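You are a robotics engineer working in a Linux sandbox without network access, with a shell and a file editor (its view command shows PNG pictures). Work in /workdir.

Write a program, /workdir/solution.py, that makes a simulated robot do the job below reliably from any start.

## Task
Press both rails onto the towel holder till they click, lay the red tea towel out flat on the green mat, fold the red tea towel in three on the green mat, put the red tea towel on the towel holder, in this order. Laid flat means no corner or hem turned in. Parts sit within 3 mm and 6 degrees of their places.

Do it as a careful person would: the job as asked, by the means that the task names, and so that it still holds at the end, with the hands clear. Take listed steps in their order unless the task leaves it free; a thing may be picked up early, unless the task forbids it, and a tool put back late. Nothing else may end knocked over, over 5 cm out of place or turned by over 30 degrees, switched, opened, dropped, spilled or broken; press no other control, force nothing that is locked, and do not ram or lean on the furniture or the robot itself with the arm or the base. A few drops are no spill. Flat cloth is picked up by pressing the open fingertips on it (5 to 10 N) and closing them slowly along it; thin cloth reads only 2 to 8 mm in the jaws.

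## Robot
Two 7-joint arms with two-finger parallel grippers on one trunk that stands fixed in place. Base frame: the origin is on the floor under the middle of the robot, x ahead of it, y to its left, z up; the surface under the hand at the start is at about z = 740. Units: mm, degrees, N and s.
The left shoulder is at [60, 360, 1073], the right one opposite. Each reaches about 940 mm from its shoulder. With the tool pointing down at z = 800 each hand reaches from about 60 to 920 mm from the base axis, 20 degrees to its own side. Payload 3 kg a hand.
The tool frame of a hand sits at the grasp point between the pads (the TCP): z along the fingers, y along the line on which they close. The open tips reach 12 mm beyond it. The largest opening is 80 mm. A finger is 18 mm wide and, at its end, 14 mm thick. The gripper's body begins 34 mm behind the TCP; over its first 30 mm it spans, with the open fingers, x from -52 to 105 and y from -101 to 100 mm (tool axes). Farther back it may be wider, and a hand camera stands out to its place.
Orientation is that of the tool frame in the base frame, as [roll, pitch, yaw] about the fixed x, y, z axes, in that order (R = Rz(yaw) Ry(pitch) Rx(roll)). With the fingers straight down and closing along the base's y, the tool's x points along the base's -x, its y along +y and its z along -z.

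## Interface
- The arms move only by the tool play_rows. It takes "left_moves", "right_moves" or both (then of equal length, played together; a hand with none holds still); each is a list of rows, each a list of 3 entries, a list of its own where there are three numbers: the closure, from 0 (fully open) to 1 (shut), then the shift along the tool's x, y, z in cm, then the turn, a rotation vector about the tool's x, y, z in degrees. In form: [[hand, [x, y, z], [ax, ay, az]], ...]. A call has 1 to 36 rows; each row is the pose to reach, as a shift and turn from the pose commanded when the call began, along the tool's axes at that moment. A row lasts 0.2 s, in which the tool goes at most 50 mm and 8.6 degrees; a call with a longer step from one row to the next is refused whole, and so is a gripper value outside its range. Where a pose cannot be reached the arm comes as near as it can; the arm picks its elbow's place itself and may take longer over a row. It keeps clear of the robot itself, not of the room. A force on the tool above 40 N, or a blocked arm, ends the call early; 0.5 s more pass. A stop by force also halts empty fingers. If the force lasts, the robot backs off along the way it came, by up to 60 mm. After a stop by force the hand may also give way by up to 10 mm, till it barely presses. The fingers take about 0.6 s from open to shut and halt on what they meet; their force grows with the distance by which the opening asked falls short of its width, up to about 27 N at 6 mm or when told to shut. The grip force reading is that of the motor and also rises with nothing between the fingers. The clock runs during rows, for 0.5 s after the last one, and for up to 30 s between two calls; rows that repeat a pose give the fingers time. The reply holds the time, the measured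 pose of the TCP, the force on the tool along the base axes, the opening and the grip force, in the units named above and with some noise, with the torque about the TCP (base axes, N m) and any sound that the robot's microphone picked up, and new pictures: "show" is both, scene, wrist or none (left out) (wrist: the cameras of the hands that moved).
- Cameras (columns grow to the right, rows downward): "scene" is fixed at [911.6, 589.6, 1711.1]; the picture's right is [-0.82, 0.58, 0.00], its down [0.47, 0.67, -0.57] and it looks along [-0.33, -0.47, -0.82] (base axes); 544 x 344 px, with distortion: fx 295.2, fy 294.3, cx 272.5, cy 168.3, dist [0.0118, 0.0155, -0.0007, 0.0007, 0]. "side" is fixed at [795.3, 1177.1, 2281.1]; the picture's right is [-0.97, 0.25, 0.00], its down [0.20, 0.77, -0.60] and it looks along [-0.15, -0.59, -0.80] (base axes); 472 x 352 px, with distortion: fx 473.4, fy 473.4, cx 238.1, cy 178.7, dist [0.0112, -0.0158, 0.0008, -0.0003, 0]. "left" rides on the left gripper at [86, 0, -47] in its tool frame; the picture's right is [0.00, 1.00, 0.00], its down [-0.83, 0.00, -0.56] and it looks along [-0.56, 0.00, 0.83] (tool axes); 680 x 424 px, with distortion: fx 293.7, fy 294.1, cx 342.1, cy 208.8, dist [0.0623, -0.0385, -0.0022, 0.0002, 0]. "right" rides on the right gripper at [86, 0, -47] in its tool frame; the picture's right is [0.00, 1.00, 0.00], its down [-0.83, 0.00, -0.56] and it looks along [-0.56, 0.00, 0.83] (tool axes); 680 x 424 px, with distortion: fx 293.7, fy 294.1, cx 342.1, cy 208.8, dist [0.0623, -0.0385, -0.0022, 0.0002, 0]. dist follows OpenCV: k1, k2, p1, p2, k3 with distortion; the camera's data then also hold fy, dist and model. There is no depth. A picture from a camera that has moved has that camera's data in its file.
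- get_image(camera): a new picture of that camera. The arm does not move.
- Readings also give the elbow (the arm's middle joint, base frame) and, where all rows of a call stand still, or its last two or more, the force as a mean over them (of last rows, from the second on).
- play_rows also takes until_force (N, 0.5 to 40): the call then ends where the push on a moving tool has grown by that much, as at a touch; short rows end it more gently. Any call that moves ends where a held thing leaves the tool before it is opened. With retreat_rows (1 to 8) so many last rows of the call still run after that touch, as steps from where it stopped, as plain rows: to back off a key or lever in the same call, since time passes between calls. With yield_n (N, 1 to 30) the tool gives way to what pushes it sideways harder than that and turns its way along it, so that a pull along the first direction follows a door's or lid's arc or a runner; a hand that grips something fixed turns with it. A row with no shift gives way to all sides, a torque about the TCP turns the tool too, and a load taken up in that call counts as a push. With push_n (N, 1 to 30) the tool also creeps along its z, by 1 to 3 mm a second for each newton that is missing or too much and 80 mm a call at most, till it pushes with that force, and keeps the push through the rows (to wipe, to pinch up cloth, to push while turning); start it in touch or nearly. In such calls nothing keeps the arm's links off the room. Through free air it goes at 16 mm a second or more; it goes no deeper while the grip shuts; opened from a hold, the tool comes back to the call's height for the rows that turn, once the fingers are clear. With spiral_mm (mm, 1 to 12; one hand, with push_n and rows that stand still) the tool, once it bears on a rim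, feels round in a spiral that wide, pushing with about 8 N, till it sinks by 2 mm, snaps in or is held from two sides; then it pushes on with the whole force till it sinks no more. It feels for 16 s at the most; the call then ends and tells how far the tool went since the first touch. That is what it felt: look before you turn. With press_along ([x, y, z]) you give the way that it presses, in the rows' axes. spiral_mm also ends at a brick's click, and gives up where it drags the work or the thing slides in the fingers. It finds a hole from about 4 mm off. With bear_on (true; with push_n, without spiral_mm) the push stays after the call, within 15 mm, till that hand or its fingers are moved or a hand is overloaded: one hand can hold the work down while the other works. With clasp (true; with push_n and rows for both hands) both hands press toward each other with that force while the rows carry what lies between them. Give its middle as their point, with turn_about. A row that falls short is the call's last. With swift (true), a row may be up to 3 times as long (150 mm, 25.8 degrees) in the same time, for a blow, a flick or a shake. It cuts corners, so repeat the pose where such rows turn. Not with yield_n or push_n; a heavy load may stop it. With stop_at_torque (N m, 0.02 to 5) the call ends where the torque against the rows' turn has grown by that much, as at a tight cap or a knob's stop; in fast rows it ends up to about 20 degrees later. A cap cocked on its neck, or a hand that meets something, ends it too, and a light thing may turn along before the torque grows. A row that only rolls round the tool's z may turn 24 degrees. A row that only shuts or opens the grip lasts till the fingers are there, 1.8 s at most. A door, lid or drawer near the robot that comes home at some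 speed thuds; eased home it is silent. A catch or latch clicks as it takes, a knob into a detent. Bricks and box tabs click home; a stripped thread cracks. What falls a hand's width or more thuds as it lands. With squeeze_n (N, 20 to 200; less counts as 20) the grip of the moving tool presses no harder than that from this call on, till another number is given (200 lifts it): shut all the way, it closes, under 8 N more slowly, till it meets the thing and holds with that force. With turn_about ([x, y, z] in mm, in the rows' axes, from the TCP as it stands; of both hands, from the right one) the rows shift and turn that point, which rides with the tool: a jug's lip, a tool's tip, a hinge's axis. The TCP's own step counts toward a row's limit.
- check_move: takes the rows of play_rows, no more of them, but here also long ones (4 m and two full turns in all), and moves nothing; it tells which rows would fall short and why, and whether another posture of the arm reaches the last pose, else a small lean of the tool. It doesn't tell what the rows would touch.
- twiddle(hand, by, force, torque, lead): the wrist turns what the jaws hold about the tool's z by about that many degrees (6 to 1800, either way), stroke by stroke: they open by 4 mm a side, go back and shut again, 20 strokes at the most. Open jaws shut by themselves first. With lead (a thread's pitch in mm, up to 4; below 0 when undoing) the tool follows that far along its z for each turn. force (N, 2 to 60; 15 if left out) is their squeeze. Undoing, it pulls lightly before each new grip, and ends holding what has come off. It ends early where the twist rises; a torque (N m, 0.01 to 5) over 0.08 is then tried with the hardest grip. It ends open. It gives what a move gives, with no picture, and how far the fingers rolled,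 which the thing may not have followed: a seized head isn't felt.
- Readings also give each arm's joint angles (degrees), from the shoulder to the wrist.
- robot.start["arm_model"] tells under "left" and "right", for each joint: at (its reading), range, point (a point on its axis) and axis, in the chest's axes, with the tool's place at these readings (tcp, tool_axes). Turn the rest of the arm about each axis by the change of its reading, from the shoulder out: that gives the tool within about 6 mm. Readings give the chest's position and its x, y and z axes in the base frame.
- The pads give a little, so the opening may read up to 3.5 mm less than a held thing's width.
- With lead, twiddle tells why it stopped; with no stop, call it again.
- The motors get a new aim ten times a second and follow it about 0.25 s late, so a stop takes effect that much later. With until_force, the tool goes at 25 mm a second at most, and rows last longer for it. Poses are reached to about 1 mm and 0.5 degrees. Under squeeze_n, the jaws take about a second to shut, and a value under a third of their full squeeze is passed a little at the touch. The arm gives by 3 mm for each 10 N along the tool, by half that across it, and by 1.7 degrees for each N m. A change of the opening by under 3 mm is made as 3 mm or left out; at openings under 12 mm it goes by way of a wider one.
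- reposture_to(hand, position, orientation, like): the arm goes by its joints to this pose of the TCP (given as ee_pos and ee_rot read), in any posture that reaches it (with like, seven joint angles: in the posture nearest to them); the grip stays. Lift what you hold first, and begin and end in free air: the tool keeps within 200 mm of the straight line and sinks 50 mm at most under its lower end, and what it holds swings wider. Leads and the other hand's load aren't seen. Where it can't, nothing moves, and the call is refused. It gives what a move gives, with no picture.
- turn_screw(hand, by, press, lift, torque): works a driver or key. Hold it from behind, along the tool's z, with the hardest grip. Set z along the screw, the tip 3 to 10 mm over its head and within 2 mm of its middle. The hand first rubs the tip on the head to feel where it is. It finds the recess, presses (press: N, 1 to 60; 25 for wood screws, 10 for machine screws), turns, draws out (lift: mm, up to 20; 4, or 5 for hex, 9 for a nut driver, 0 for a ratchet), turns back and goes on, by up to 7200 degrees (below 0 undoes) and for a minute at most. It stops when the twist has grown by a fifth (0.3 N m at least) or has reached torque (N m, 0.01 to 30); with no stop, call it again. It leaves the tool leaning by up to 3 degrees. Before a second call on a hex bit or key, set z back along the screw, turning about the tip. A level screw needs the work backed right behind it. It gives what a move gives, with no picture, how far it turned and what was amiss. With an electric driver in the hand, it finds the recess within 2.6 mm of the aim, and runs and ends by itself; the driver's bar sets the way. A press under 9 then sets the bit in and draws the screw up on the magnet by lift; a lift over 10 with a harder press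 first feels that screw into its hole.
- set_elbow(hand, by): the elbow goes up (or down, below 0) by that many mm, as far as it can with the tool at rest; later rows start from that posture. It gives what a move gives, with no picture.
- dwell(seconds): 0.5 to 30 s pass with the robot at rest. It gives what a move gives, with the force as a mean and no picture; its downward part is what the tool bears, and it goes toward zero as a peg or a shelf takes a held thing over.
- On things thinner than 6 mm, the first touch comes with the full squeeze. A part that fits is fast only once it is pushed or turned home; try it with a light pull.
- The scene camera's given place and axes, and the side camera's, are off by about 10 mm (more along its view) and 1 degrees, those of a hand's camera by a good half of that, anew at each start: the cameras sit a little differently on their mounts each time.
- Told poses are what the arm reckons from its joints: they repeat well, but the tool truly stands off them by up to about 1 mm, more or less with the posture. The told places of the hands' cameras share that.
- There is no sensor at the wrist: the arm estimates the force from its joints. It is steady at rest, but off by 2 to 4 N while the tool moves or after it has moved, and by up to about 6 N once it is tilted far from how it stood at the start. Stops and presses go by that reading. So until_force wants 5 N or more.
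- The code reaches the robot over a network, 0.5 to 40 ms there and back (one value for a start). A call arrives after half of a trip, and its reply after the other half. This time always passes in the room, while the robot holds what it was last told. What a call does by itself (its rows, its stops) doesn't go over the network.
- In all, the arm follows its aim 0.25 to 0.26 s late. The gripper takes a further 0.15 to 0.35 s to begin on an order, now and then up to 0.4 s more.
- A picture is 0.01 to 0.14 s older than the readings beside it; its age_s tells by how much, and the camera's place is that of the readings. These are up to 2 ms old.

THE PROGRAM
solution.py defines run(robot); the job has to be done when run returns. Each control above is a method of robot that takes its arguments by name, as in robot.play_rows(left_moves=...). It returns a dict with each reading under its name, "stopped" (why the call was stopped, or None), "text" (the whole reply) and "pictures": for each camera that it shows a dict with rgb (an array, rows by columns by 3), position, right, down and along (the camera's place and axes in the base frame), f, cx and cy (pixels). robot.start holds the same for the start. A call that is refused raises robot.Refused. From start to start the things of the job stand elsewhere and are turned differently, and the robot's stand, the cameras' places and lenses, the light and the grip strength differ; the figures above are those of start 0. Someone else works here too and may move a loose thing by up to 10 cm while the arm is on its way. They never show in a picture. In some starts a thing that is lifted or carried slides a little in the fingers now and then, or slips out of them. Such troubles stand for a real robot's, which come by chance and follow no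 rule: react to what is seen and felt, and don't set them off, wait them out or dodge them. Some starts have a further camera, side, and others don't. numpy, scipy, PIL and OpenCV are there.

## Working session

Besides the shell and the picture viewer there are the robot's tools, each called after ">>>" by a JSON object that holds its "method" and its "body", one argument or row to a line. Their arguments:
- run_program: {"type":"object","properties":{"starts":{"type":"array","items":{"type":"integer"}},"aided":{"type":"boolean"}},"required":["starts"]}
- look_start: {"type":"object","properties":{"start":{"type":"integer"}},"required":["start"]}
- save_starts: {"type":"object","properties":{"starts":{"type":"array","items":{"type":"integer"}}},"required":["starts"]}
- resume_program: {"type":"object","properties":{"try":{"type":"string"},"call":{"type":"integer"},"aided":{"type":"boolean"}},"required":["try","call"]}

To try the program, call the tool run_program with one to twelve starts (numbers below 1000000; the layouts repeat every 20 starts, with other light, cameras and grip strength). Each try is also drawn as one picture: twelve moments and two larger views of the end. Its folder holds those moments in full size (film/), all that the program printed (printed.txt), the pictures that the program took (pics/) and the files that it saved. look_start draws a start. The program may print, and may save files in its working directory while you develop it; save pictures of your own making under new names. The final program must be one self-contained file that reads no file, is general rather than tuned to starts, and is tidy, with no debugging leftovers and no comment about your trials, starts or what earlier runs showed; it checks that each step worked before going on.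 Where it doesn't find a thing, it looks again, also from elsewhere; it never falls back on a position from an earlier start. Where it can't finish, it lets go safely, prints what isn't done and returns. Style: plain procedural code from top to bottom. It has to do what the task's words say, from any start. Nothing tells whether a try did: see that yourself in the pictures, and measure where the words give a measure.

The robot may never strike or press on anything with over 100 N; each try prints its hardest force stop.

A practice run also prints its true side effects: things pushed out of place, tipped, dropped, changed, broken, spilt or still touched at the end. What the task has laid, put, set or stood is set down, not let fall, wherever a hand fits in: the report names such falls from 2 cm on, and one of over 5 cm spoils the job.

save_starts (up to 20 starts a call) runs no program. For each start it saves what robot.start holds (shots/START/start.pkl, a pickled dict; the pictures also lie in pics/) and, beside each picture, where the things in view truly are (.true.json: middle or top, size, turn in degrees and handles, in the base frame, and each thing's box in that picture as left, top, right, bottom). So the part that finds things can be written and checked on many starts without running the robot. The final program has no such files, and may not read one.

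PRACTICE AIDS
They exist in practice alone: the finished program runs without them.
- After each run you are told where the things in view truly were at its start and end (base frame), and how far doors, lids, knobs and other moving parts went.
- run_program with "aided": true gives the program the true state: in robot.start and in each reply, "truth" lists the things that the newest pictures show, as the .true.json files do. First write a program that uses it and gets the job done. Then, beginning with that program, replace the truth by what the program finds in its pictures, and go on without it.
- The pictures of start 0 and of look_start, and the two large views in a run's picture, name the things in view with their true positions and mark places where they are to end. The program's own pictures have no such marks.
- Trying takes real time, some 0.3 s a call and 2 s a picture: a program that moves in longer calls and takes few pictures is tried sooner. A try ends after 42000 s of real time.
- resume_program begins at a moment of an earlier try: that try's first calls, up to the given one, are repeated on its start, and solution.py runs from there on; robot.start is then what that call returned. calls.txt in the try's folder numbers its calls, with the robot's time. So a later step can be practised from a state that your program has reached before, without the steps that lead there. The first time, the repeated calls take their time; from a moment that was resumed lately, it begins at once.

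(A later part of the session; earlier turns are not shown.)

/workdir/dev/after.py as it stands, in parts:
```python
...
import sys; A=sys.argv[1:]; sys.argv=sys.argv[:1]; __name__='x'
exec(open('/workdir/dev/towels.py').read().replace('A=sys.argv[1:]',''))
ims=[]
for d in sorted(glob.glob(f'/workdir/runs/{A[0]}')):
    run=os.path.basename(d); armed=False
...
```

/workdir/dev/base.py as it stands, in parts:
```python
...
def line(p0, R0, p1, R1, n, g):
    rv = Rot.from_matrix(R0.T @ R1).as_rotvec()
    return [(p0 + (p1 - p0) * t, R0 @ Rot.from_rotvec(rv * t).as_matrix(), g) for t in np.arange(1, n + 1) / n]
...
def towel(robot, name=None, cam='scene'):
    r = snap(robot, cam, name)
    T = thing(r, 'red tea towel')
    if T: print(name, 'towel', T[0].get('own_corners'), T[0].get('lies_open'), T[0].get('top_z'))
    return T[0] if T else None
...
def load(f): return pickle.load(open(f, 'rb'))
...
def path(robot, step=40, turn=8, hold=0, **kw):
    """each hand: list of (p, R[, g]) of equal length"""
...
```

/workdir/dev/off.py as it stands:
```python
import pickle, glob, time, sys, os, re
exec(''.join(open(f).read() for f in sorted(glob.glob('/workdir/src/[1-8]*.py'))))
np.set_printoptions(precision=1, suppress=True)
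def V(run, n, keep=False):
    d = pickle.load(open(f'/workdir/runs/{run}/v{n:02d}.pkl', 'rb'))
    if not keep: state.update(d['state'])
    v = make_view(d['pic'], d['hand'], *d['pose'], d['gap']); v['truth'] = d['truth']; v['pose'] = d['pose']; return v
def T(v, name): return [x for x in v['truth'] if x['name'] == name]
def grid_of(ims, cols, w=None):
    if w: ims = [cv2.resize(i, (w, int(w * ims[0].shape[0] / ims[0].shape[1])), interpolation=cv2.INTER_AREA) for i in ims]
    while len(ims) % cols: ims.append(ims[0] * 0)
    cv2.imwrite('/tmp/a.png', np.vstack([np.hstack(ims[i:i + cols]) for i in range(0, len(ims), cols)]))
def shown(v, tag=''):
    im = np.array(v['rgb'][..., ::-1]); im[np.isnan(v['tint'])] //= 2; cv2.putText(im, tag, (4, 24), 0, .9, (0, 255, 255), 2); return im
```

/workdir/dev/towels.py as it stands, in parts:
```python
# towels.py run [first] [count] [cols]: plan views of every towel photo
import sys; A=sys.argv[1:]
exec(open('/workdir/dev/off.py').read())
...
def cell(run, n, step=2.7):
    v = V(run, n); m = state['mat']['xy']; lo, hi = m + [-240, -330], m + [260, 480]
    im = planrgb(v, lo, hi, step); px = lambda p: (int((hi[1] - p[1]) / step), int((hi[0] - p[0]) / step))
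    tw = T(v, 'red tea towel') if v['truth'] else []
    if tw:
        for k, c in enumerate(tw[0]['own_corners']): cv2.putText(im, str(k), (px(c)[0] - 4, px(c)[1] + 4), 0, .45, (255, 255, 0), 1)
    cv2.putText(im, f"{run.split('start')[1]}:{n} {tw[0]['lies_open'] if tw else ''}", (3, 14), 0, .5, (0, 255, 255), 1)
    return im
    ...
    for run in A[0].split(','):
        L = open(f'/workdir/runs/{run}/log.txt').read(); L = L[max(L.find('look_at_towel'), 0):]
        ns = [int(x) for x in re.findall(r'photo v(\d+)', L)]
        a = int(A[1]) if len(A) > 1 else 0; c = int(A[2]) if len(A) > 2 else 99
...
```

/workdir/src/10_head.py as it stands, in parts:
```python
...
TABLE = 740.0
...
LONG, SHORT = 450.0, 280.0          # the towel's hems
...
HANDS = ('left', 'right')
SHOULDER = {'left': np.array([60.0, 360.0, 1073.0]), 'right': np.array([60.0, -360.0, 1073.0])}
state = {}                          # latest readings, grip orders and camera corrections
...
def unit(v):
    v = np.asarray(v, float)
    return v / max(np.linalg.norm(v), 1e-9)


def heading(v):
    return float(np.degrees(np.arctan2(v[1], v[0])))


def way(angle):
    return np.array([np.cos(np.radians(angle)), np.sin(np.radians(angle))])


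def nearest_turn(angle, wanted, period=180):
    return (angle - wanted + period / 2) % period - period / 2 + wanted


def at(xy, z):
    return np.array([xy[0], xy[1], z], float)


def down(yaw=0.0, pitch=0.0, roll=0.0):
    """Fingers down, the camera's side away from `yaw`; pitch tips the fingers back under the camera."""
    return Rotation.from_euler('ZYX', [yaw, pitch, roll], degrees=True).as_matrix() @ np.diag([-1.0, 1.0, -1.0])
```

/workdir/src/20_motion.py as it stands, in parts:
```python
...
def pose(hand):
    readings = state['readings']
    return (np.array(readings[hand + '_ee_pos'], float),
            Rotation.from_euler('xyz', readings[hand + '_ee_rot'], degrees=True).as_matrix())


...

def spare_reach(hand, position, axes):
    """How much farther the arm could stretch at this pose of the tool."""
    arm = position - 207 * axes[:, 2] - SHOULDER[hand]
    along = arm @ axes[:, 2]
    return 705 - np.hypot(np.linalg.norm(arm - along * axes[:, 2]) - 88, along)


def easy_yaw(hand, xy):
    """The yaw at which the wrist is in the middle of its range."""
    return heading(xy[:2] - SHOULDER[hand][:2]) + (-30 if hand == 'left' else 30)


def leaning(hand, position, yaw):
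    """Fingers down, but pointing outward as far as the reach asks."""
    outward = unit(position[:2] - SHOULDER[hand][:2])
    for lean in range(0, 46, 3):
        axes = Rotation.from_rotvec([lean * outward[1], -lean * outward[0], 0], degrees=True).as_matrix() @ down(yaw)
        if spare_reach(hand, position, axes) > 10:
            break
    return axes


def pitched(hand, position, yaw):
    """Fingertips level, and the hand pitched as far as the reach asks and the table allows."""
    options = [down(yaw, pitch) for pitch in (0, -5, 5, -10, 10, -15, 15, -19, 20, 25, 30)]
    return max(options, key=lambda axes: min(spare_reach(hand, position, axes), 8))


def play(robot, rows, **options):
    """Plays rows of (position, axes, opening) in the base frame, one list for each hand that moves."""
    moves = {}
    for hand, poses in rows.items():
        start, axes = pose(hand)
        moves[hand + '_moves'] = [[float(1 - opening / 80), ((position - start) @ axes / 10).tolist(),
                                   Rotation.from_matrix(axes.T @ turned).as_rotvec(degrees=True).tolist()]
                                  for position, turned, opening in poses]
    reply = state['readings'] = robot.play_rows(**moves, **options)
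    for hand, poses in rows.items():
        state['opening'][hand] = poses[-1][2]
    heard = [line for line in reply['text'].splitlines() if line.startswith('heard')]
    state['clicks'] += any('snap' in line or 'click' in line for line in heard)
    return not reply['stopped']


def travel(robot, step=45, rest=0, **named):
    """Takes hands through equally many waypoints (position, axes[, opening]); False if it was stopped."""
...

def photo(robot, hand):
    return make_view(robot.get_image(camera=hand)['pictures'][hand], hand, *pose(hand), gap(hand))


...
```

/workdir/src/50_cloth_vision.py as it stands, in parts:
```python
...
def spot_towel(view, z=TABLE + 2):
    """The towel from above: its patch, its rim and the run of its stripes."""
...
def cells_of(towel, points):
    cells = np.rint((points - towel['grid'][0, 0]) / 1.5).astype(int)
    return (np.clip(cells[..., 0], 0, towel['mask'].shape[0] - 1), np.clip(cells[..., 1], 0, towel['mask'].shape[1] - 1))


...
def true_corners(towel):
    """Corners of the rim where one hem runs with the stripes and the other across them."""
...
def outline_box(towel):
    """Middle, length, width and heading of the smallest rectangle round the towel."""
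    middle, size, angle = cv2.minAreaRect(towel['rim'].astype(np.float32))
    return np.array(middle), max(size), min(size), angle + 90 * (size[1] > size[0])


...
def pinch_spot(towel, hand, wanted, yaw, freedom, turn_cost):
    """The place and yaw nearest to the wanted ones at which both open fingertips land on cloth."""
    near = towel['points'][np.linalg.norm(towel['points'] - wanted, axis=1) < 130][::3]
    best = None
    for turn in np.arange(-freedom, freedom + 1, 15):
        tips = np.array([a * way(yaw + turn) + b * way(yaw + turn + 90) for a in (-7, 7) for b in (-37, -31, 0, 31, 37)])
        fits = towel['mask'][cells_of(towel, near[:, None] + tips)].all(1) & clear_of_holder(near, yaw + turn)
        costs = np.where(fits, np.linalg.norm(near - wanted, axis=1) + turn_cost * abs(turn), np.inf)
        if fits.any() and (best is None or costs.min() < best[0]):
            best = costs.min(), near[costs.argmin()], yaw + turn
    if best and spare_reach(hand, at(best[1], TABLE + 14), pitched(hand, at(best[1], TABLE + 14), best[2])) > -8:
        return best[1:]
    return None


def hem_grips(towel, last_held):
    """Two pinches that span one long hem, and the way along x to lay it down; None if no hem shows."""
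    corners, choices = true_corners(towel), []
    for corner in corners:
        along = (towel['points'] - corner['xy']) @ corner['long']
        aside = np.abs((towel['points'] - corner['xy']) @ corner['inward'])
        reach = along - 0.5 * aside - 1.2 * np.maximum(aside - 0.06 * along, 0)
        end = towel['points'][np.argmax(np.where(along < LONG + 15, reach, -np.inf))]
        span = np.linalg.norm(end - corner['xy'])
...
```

View /tmp/a.png

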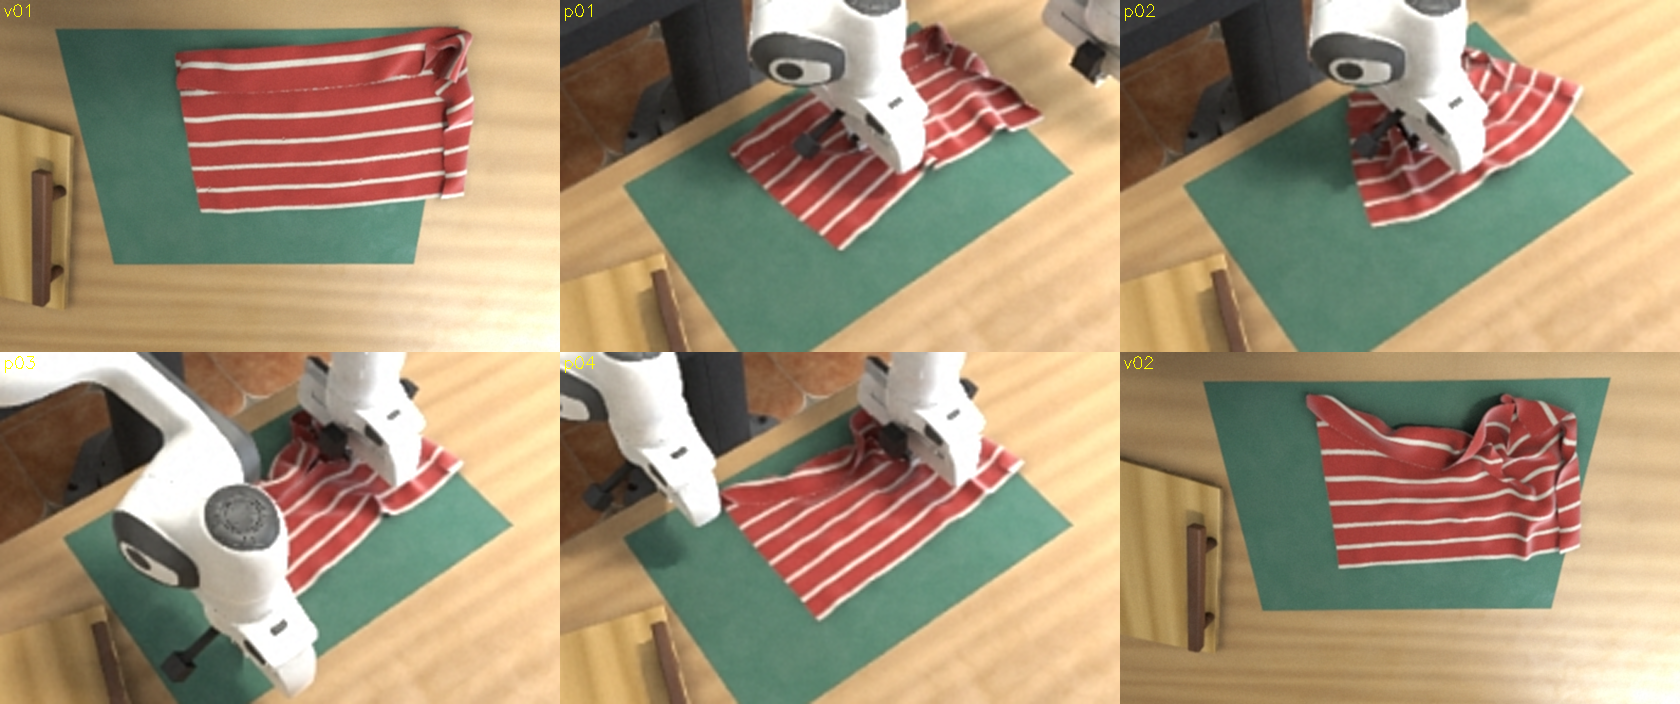

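```bash
cd /workdir && ls runs/006_start7 runs/008_start7 runs/009_start7 runs/010_start7 runs/011_start7 | tr '\n' ' '; for r in 008 009 010 011; do echo == $r; cut -c1-170 runs/${r}_start7/printed.txt | grep -v "^ *[0-9.]* \[" | head -14; done; python3 - <<'E'
import glob,pickle,cv2,os,numpy as np
ims=[]
for r in ('008','009','010','011'):
    for f in sorted(glob.glob(f'/workdir/runs/{r}_start7/*.pkl'),key=os.path.getmtime):
        im=pickle.load(open(f,'rb'))['pic']['rgb'][...,::-1]; im=cv2.resize(im,(360,225),interpolation=cv2.INTER_AREA); cv2.putText(im,r+os.path.basename(f)[:-4],(3,16),0,.55,(0,255,255),1); ims.append(im)
while len(ims)%5: ims.append(ims[0]*0)
cv2.imwrite('/tmp/a.png',np.vstack([np.hstack(ims[i:i+5]) for i in range(0,len(ims),5)]))
E
```

```text
runs/006_start7: calls.txt e0.pkl film film.png g.pkl h.pkl p0.pkl pics printed.txt solution.py  runs/008_start7: calls.txt film film.png p0.pkl p1.pkl p2.pkl p3.pkl p4.pkl pics printed.txt q0.pkl q1.pkl q2.pkl q3.pkl q4.pkl r0.pkl r1.pkl r2.pkl r3.pkl r4.pkl solution.py  runs/009_start7: calls.txt film film.png p0.pkl p1.pkl p2.pkl p3.pkl p4.pkl pics printed.txt q0.pkl q1.pkl q2.pkl q3.pkl q4.pkl r0.pkl r1.pkl r2.pkl r3.pkl r4.pkl solution.py  runs/010_start7: calls.txt film film.png p0.pkl p1.pkl p2.pkl p3.pkl p4.pkl pics printed.txt q0.pkl q1.pkl q2.pkl q3.pkl q4.pkl r0.pkl r1.pkl r2.pkl r3.pkl r4.pkl solution.py  runs/011_start7: a.pkl b.pkl c.pkl calls.txt d.pkl e.pkl f.pkl film film.png g.pkl pics printed.txt solution.py == 008
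None towel [[482.0, -53.0, 748.0], [644.0, -63.0, 743.0], [688.0, 378.0, 741.0], [485.0, 356.0, 771.0]] 0.78 774.0
('across', 45, 55, 5, 0) F 2.0 z 753.9 -> F 4.2 z 754.0 w 2.4 (3.5 s) lifted 2.4 None
('across', 60, 30, 6, 2) F 3.8 z 754.0 -> F 3.7 z 753.7 w 2.9 (3.8 s) lifted 2.9 None
('across', 45, 20, 5, 2) F 2.7 z 753.5 -> F 4.4 z 753.4 w 2.9 (3.3 s) lifted 2.9 None
('across', 45, 40, 5, -1) F 7.0 z 754.8 -> F 6.1 z 754.4 w 2.6 (2.9 s) lifted 2.6 None
('across', 70, 55, 8, 1) F 7.1 z 754.3 -> F 4.6 z 754.3 w 7.7 (6.2 s) lifted 3.1 None
== 009
None towel [[482.0, -53.0, 748.0], [644.0, -63.0, 743.0], [688.0, 378.0, 741.0], [485.0, 356.0, 771.0]] 0.78 774.0
('along', 45, 10, 5, None) F 5.8 z 754.3 -> F 4.3 z 754.3 w 0.0 (8.4 s) lifted 0.0 None
('along', 55, 10, 6, None) F 4.6 z 754.0 -> F 4.7 z 754.0 w 2.4 (3.5 s) lifted 2.4 None
('along', 38, 10, 5, None) F 6.2 z 754.2 -> F 5.8 z 754.2 w 2.4 (7.9 s) lifted 2.4 None
('along', 45, 10, 5, 8) F 5.6 z 754.2 -> F 9.1 z 754.2 w 2.4 (2.7 s) lifted 2.4 None
('along', 45, 10, 1, None) F 3.7 z 754.3 -> F 3.9 z 754.2 w 2.4 (2.7 s) lifted 2.4 None
== 010
None towel [[482.0, -53.0, 748.0], [644.0, -63.0, 743.0], [688.0, 378.0, 741.0], [485.0, 356.0, 771.0]] 0.78 774.0
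('across', 45, 30, 5, 0) F 2.0 z 754.0 -> F 4.2 z 754.3 w 0.0 (7.9 s) lifted 0.0 None
('across', 55, 40, 6, 0) F 4.4 z 753.7 -> F 4.9 z 753.8 w 2.4 (3.8 s) lifted 2.4 None
('across', 45, 30, 5, 3) F 4.1 z 754.0 -> F 6.8 z 755.3 w 10.1 (4.1 s) lifted 7.2 None
('across', 35, 22, 5, 3) F 3.2 z 753.9 -> F 5.6 z 754.7 w 7.0 (7.7 s) lifted 0.0 stopped in row 2 (left hand): the held thing left the tool; the commanded pose is now the
('across', 55, 40, 6, 3) F 5.8 z 754.4 -> F 6.2 z 754.0 w 1.9 (8.0 s) lifted 1.9 None
== 011
None towel [[482.0, -53.0, 748.0], [644.0, -63.0, 743.0], [688.0, 378.0, 741.0], [485.0, 356.0, 771.0]] 0.78 774.0
pinch t112 l [680 308 754] F[0 1 8] w3.8 r [662  17 754] F[0 1 7] w2.9  []
 t115 l [ 386  215 1057] F[1 0 0] w3.1 r [ 385  -75 1056] F[ 0  1 -1] w2.6  []
a towel [[339.0, -143.0, 820.0], [367.0, -70.0, 1010.0], [396.0, 219.0, 1026.0], [363.0, 262.0, 826.0]] 0.21 1061.0
 t119 l [710 216 758] F[ 0 -1  0] w3.1 r [709 -74 757] F[0 0 0] w2.6  []
b towel [[457.0, -139.0, 761.0], [666.0, -74.0, 742.0], [721.0, 233.0, 741.0], [452.0, 275.0, 741.0]] 0.85 765.0
 t121 l [710 245 754] F[ 0 -4  5] w60.5 r [ 709 -104  753] F[-1  2  5] w61.0  []
c towel [[457.0, -141.0, 759.0], [675.0, -93.0, 742.0], [720.0, 274.0, 741.0], [448.0, 276.0, 741.0]] 0.92 763.0
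pinch t134 l [714   1 756] F[1 0 7] w2.6 r [438   5 754] F[-3  1 10] w0.0  []
 t137 l [713  42 874] F[ 0 -2 -1] w2.6 r [439  43 874] F[ 0  1 -1] w0.0  []
e towel [[552.0, -133.0, 741.0], [700.0, 37.0, 745.0], [703.0, 277.0, 741.0], [430.0, 232.0, 741.0]] 0.74 876.0
 t140 l [715 252 764] F[0 1 1] w2.9 r [438 257 765] F[ 0  0 -1] w0.0  []
f towel [[651.0, -28.0, 741.0], [726.0, 154.0, 746.0], [694.0, 313.0, 741.0], [432.0, 224.0, 741.0]] 0.57 776.0
 t142 l [715 312 834] F[ 0  1 -1] w31.7 r [438 317 836] F[0 0 1] w31.9  []
```

View /tmp/a.png

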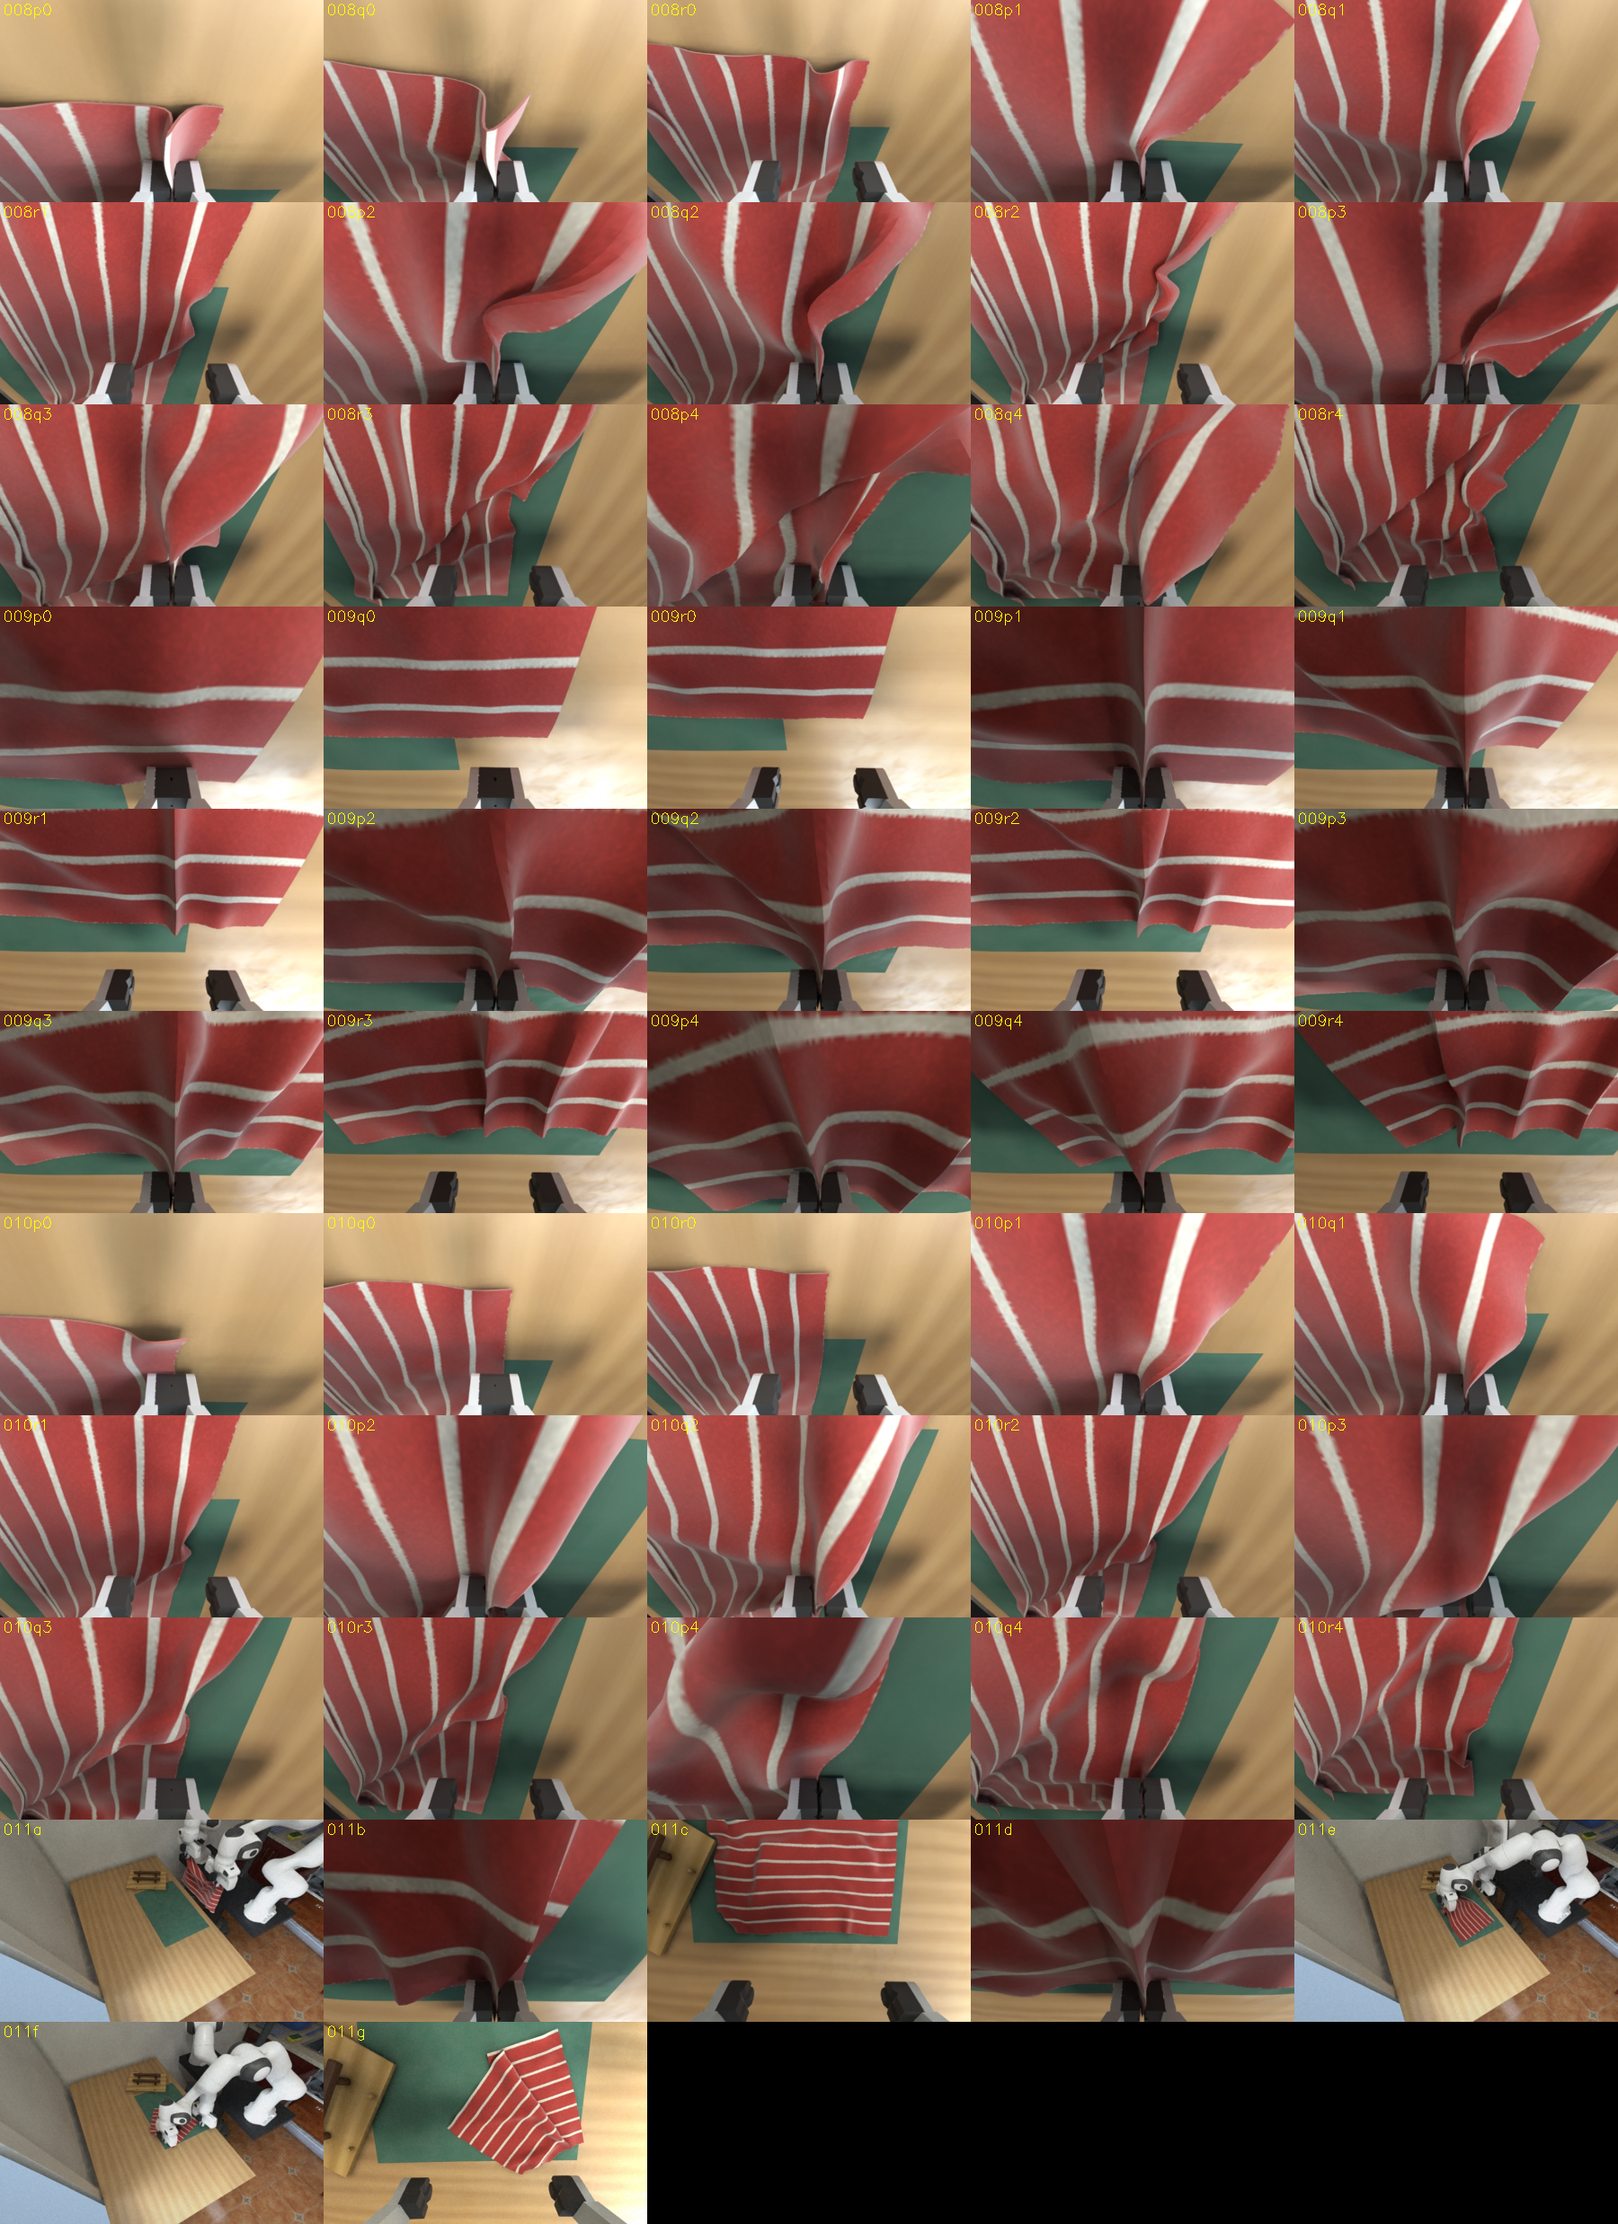

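```bash
cd /workdir && cp -r src /workdir/dev/src_013 && python3 - <<'E'
p='src/20_motion.py'; s=open(p).read()
a=s.index("def spare_reach"); b=s.index("def play")
s=s[:a]+'''def spare_reach(hand, position, axes):
    """How much farther the arm could stretch or fold at this pose of the tool."""
    arm = position - 207 * axes[:, 2] - SHOULDER[hand]
    along = arm @ axes[:, 2]
    wrist = np.hypot(np.linalg.norm(arm - along * axes[:, 2]) - 88, along)
    return min(705 - wrist, wrist - 255)


def easy_yaw(hand, xy):
    """The yaw at which the wrist is near the middle of its range."""
    return heading(xy[:2] - SHOULDER[hand][:2]) + (-30 if hand == 'left' else 30)


def yaw_of(axes):
    return heading(axes[:2, 1]) - 90


def spun(axes, angle):
    return Rotation.from_euler('z', angle, degrees=True).as_matrix() @ axes


def leaning(hand, position, yaw):
    """Fingers down, but pointing outward or inward as far as the reach asks."""
    outward = unit(position[:2] - SHOULDER[hand][:2])
    options = [Rotation.from_rotvec([lean * outward[1], -lean * outward[0], 0], degrees=True).as_matrix() @ down(yaw)
               for lean in sorted(range(-30, 46, 3), key=abs)]
    return max(options, key=lambda axes: min(spare_reach(hand, position, axes), 10))


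def pitched(hand, position, yaw):
    """Fingertips level, and the hand pitched as far as the reach asks and the table allows."""
    options = [down(yaw, pitch) for pitch in (0, -5, 5, -10, 10, -15, 15, -19, 20, 25, 30)]
    return max(options, key=lambda axes: min(spare_reach(hand, position, axes), 8))


'''+s[b:]
a=s.index("def go("); b=s.index("def photo")
s=s[:a]+'''def raise_elbow(robot, hand):
    """Brings an elbow that has swung out sideways back over the arm."""
    outward = unit(pose(hand)[0][:2] - SHOULDER[hand][:2])
    elbow = np.array(state['readings'][hand + '_elbow'])[:2] - SHOULDER[hand][:2]
    if abs(elbow @ [-outward[1], outward[0]]) > 140:
        state['readings'] = robot.set_elbow(hand=hand, by=250)


def go(robot, **goals):
    """Moves empty hands to one pose each, above the rails and with the wrists turning within their range."""
    routes = {}
    for hand, goal in goals.items():
        position, axes = pose(hand)
        clear = at(position, max(position[2], 850))
        turn = (nearest_turn(yaw_of(goal[1]), easy_yaw(hand, goal[0]), 360)
                - nearest_turn(yaw_of(axes), easy_yaw(hand, position), 360))
        halfway = Rotation.from_matrix([spun(axes, turn / 2), spun(goal[1], -turn / 2)]).mean().as_matrix()
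        routes[hand] = [(clear, axes), ((clear + goal[0]) / 2, halfway, goal[2]), goal]
    arrived = travel(robot, rest=1, **routes)
    for hand, goal in goals.items():
        raise_elbow(robot, hand)
        arrived &= np.linalg.norm(pose(hand)[0] - goal[0]) < 15
    return arrived


'''+s[b:]
open(p,'w').write(s)

p='src/50_cloth_vision.py'; s=open(p).read()
a=s.index("def hem_grips")
s=s[:a]+'''def hems_of(towel):
    """The hems that run from a true corner for most of their length, each with its two ends."""
    corners, hems = true_corners(towel), []
    for corner in corners:
        for length, onward, aside in ((LONG, corner['long'], corner['inward']), (SHORT, corner['inward'], corner['long'])):
            along, off = (towel['points'] - corner['xy']) @ onward, np.abs((towel['points'] - corner['xy']) @ aside)
            reach = along - 0.5 * off - 1.2 * np.maximum(off - 0.08 * along, 0)
            end = towel['points'][np.argmax(np.where(along < length + 12, reach, -np.inf))]
            run, span = unit(end - corner['xy']), np.linalg.norm(end - corner['xy'])
            if not 0.68 * length < span < length + 25 or run @ onward < 0.88:
                continue
            inward = way(heading(run) + 90) * np.sign(way(heading(run) + 90) @ aside)
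            beside = corner['xy'] + np.linspace(0.15, 0.85, 15)[:, None] * span * run - 32 * inward
            mates = [other for other in corners if np.linalg.norm(other['xy'] - end) < 35
                     and other['long' if length == LONG else 'inward'] @ run < -0.8
                     and other['inward' if length == LONG else 'long'] @ inward > 0.7]
            other = {'xy': end, 'long': -run, 'inward': inward} if length == LONG else {'xy': end, 'long': inward, 'inward': -run}
            hems.append({'ends': [corner, mates[0] if mates else other], 'length': length, 'span': span, 'inward': inward,
                         'clean': bool(mates), 'exposed': 1 - towel['mask'][cells_of(towel, beside)].mean()})
    return hems


def hem_grips(towel, hem):
    """For each hand a pinch along the stripes at one end of the hem; None if they are out of reach."""
    choices = []
    for ends in (hem['ends'], hem['ends'][::-1]):
        yaw = heading(ends[0]['xy'] - ends[1]['xy']) - 90
        middle = (ends[0]['xy'] + ends[1]['xy']) / 2
        yaw = nearest_turn(yaw, 0, 360)
        if abs(yaw + np.clip(middle[1] / 8, -25, 25)) > 100:
            continue
        grips = {}
        for hand, end, side in zip(HANDS, ends, (-1, 1)):
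            wanted = yaw + side * 90 if hem['length'] == SHORT else yaw + 180 * (side * yaw < -45)
            grips[hand] = pinch_spot(towel, hand, end['xy'] + 42 * end['long'] + 10 * end['inward'],
                                     nearest_turn(heading(end['long']) + 90, wanted), 30, 0.6)
        if all(grips.values()) and np.linalg.norm(grips['left'][0] - grips['right'][0]) > 0.62 * hem['length']:
            choices.append((abs(yaw + middle[1] / 8), grips))
    return min(choices, key=lambda choice: choice[0])[1] if choices else None


def choose_hem(towel, last_held, long_lays):
    """The hem most likely to open the towel when it hangs from it, with its grips; None if there is none."""
    opened = towel['area'] / (LONG * SHORT)
    hems = []
    for hem in hems_of(towel):
        merit = 200 * min(hem['span'] / hem['length'], 0.97) + 30 * hem['clean'] + 40 * hem['exposed']
        if last_held is not None:
            merit += 0.1 * min(np.linalg.norm((hem['ends'][0]['xy'] + hem['ends'][1]['xy']) / 2 - last_held), SHORT)
        if hem['length'] == LONG:
            merit += 70 - 40 * long_lays if opened > 0.66 or hem['clean'] else -80
        hems.append((merit, hem))
    for merit, hem in sorted(hems, key=lambda item: -item[0]):
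        hem['grips'] = hem_grips(towel, hem)
        if merit > 165 and hem['grips']:
            return hem
    return None


def outer_corners(towel):
    """The four outermost points of a towel that lies along the mat: near right and left, then far right and left."""
    axes = np.array([way(nearest_turn(outline_box(towel)[3], 90) + turn) for turn in (-90, 0)])
    return np.array([towel['rim'][np.argmax(towel['rim'] @ (signs @ axes))] for signs in QUARTERS])


'''
s=s.replace("""    if best and spare_reach(hand, at(best[1], TABLE + 14), pitched(hand, at(best[1], TABLE + 14), best[2])) > -8:
        return best[1:]
    return None
""","""    return best and best[1:]
""").replace("""        if fits.any() and (best is None or costs.min() < best[0]):
            best = costs.min(), near[costs.argmin()], yaw + turn
""","""        if fits.any() and (best is None or costs.min() < best[0]):
            spot = at(near[costs.argmin()], TABLE + 14)
            if spare_reach(hand, spot, pitched(hand, spot, yaw + turn)) > -5:
                best = costs.min(), spot[:2], yaw + turn
""")
open(p,'w').write(s)
p='src/10_head.py'; s=open(p).read()
s=s.replace("RED = ","QUARTERS = np.array([[-1, -1], [-1, 1], [1, -1], [1, 1]])\nRED = ")
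open(p,'w').write(s)
E
cat > dev/choose.py <<'E'
# choose.py runs pattern cols: the chosen hem on the first photo after each matching log line
import sys; A=sys.argv[1:]; sys.argv=sys.argv[:1]; __name__='x'
exec(open('/workdir/dev/towels.py').read().replace('A=sys.argv[1:]',''))
ims=[]; step=3.0
for d in sorted(glob.glob(f'/workdir/runs/{A[0]}')):
    run=os.path.basename(d); armed=False
    for l in open(d+'/log.txt'):
        if re.search(A[1],l): armed=True
        m=re.search(r'photo v(\d+)',l)
        if m and armed:
            n=int(m.group(1)); armed=False; im=cell(run,n,step); t=spot_towel(V(run,n)); hi=state['mat']['xy']+[260,480]
            px=lambda p:(int((hi[1]-p[1])/step),int((hi[0]-p[0])/step))
            if t:
                for c in true_corners(t): cv2.circle(im,px(c['xy']),7,(0,255,255),1)
                h=choose_hem(t,None,0)
                cv2.putText(im,'%.2f'%(t['area']/LONG/SHORT),(3,30),0,.5,(0,0,0),1)
                if h:
                    for hand,(xy,yaw) in h['grips'].items(): cv2.line(im,px(xy+37*way(yaw+90)),px(xy-37*way(yaw+90)),(255,80,0) if hand=='left' else (255,0,255),3)
            ims.append(im)
print(len(ims)); a=int(A[3]) if len(A)>3 else 0; grid_of(ims[a:a+56],int(A[2]))
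E
time python3 dev/choose.py '013_start*' '< hang_and_lay' 7
```

```text
92
real	0m12.119s
user	0m21.184s
sys	0m1.639s
```

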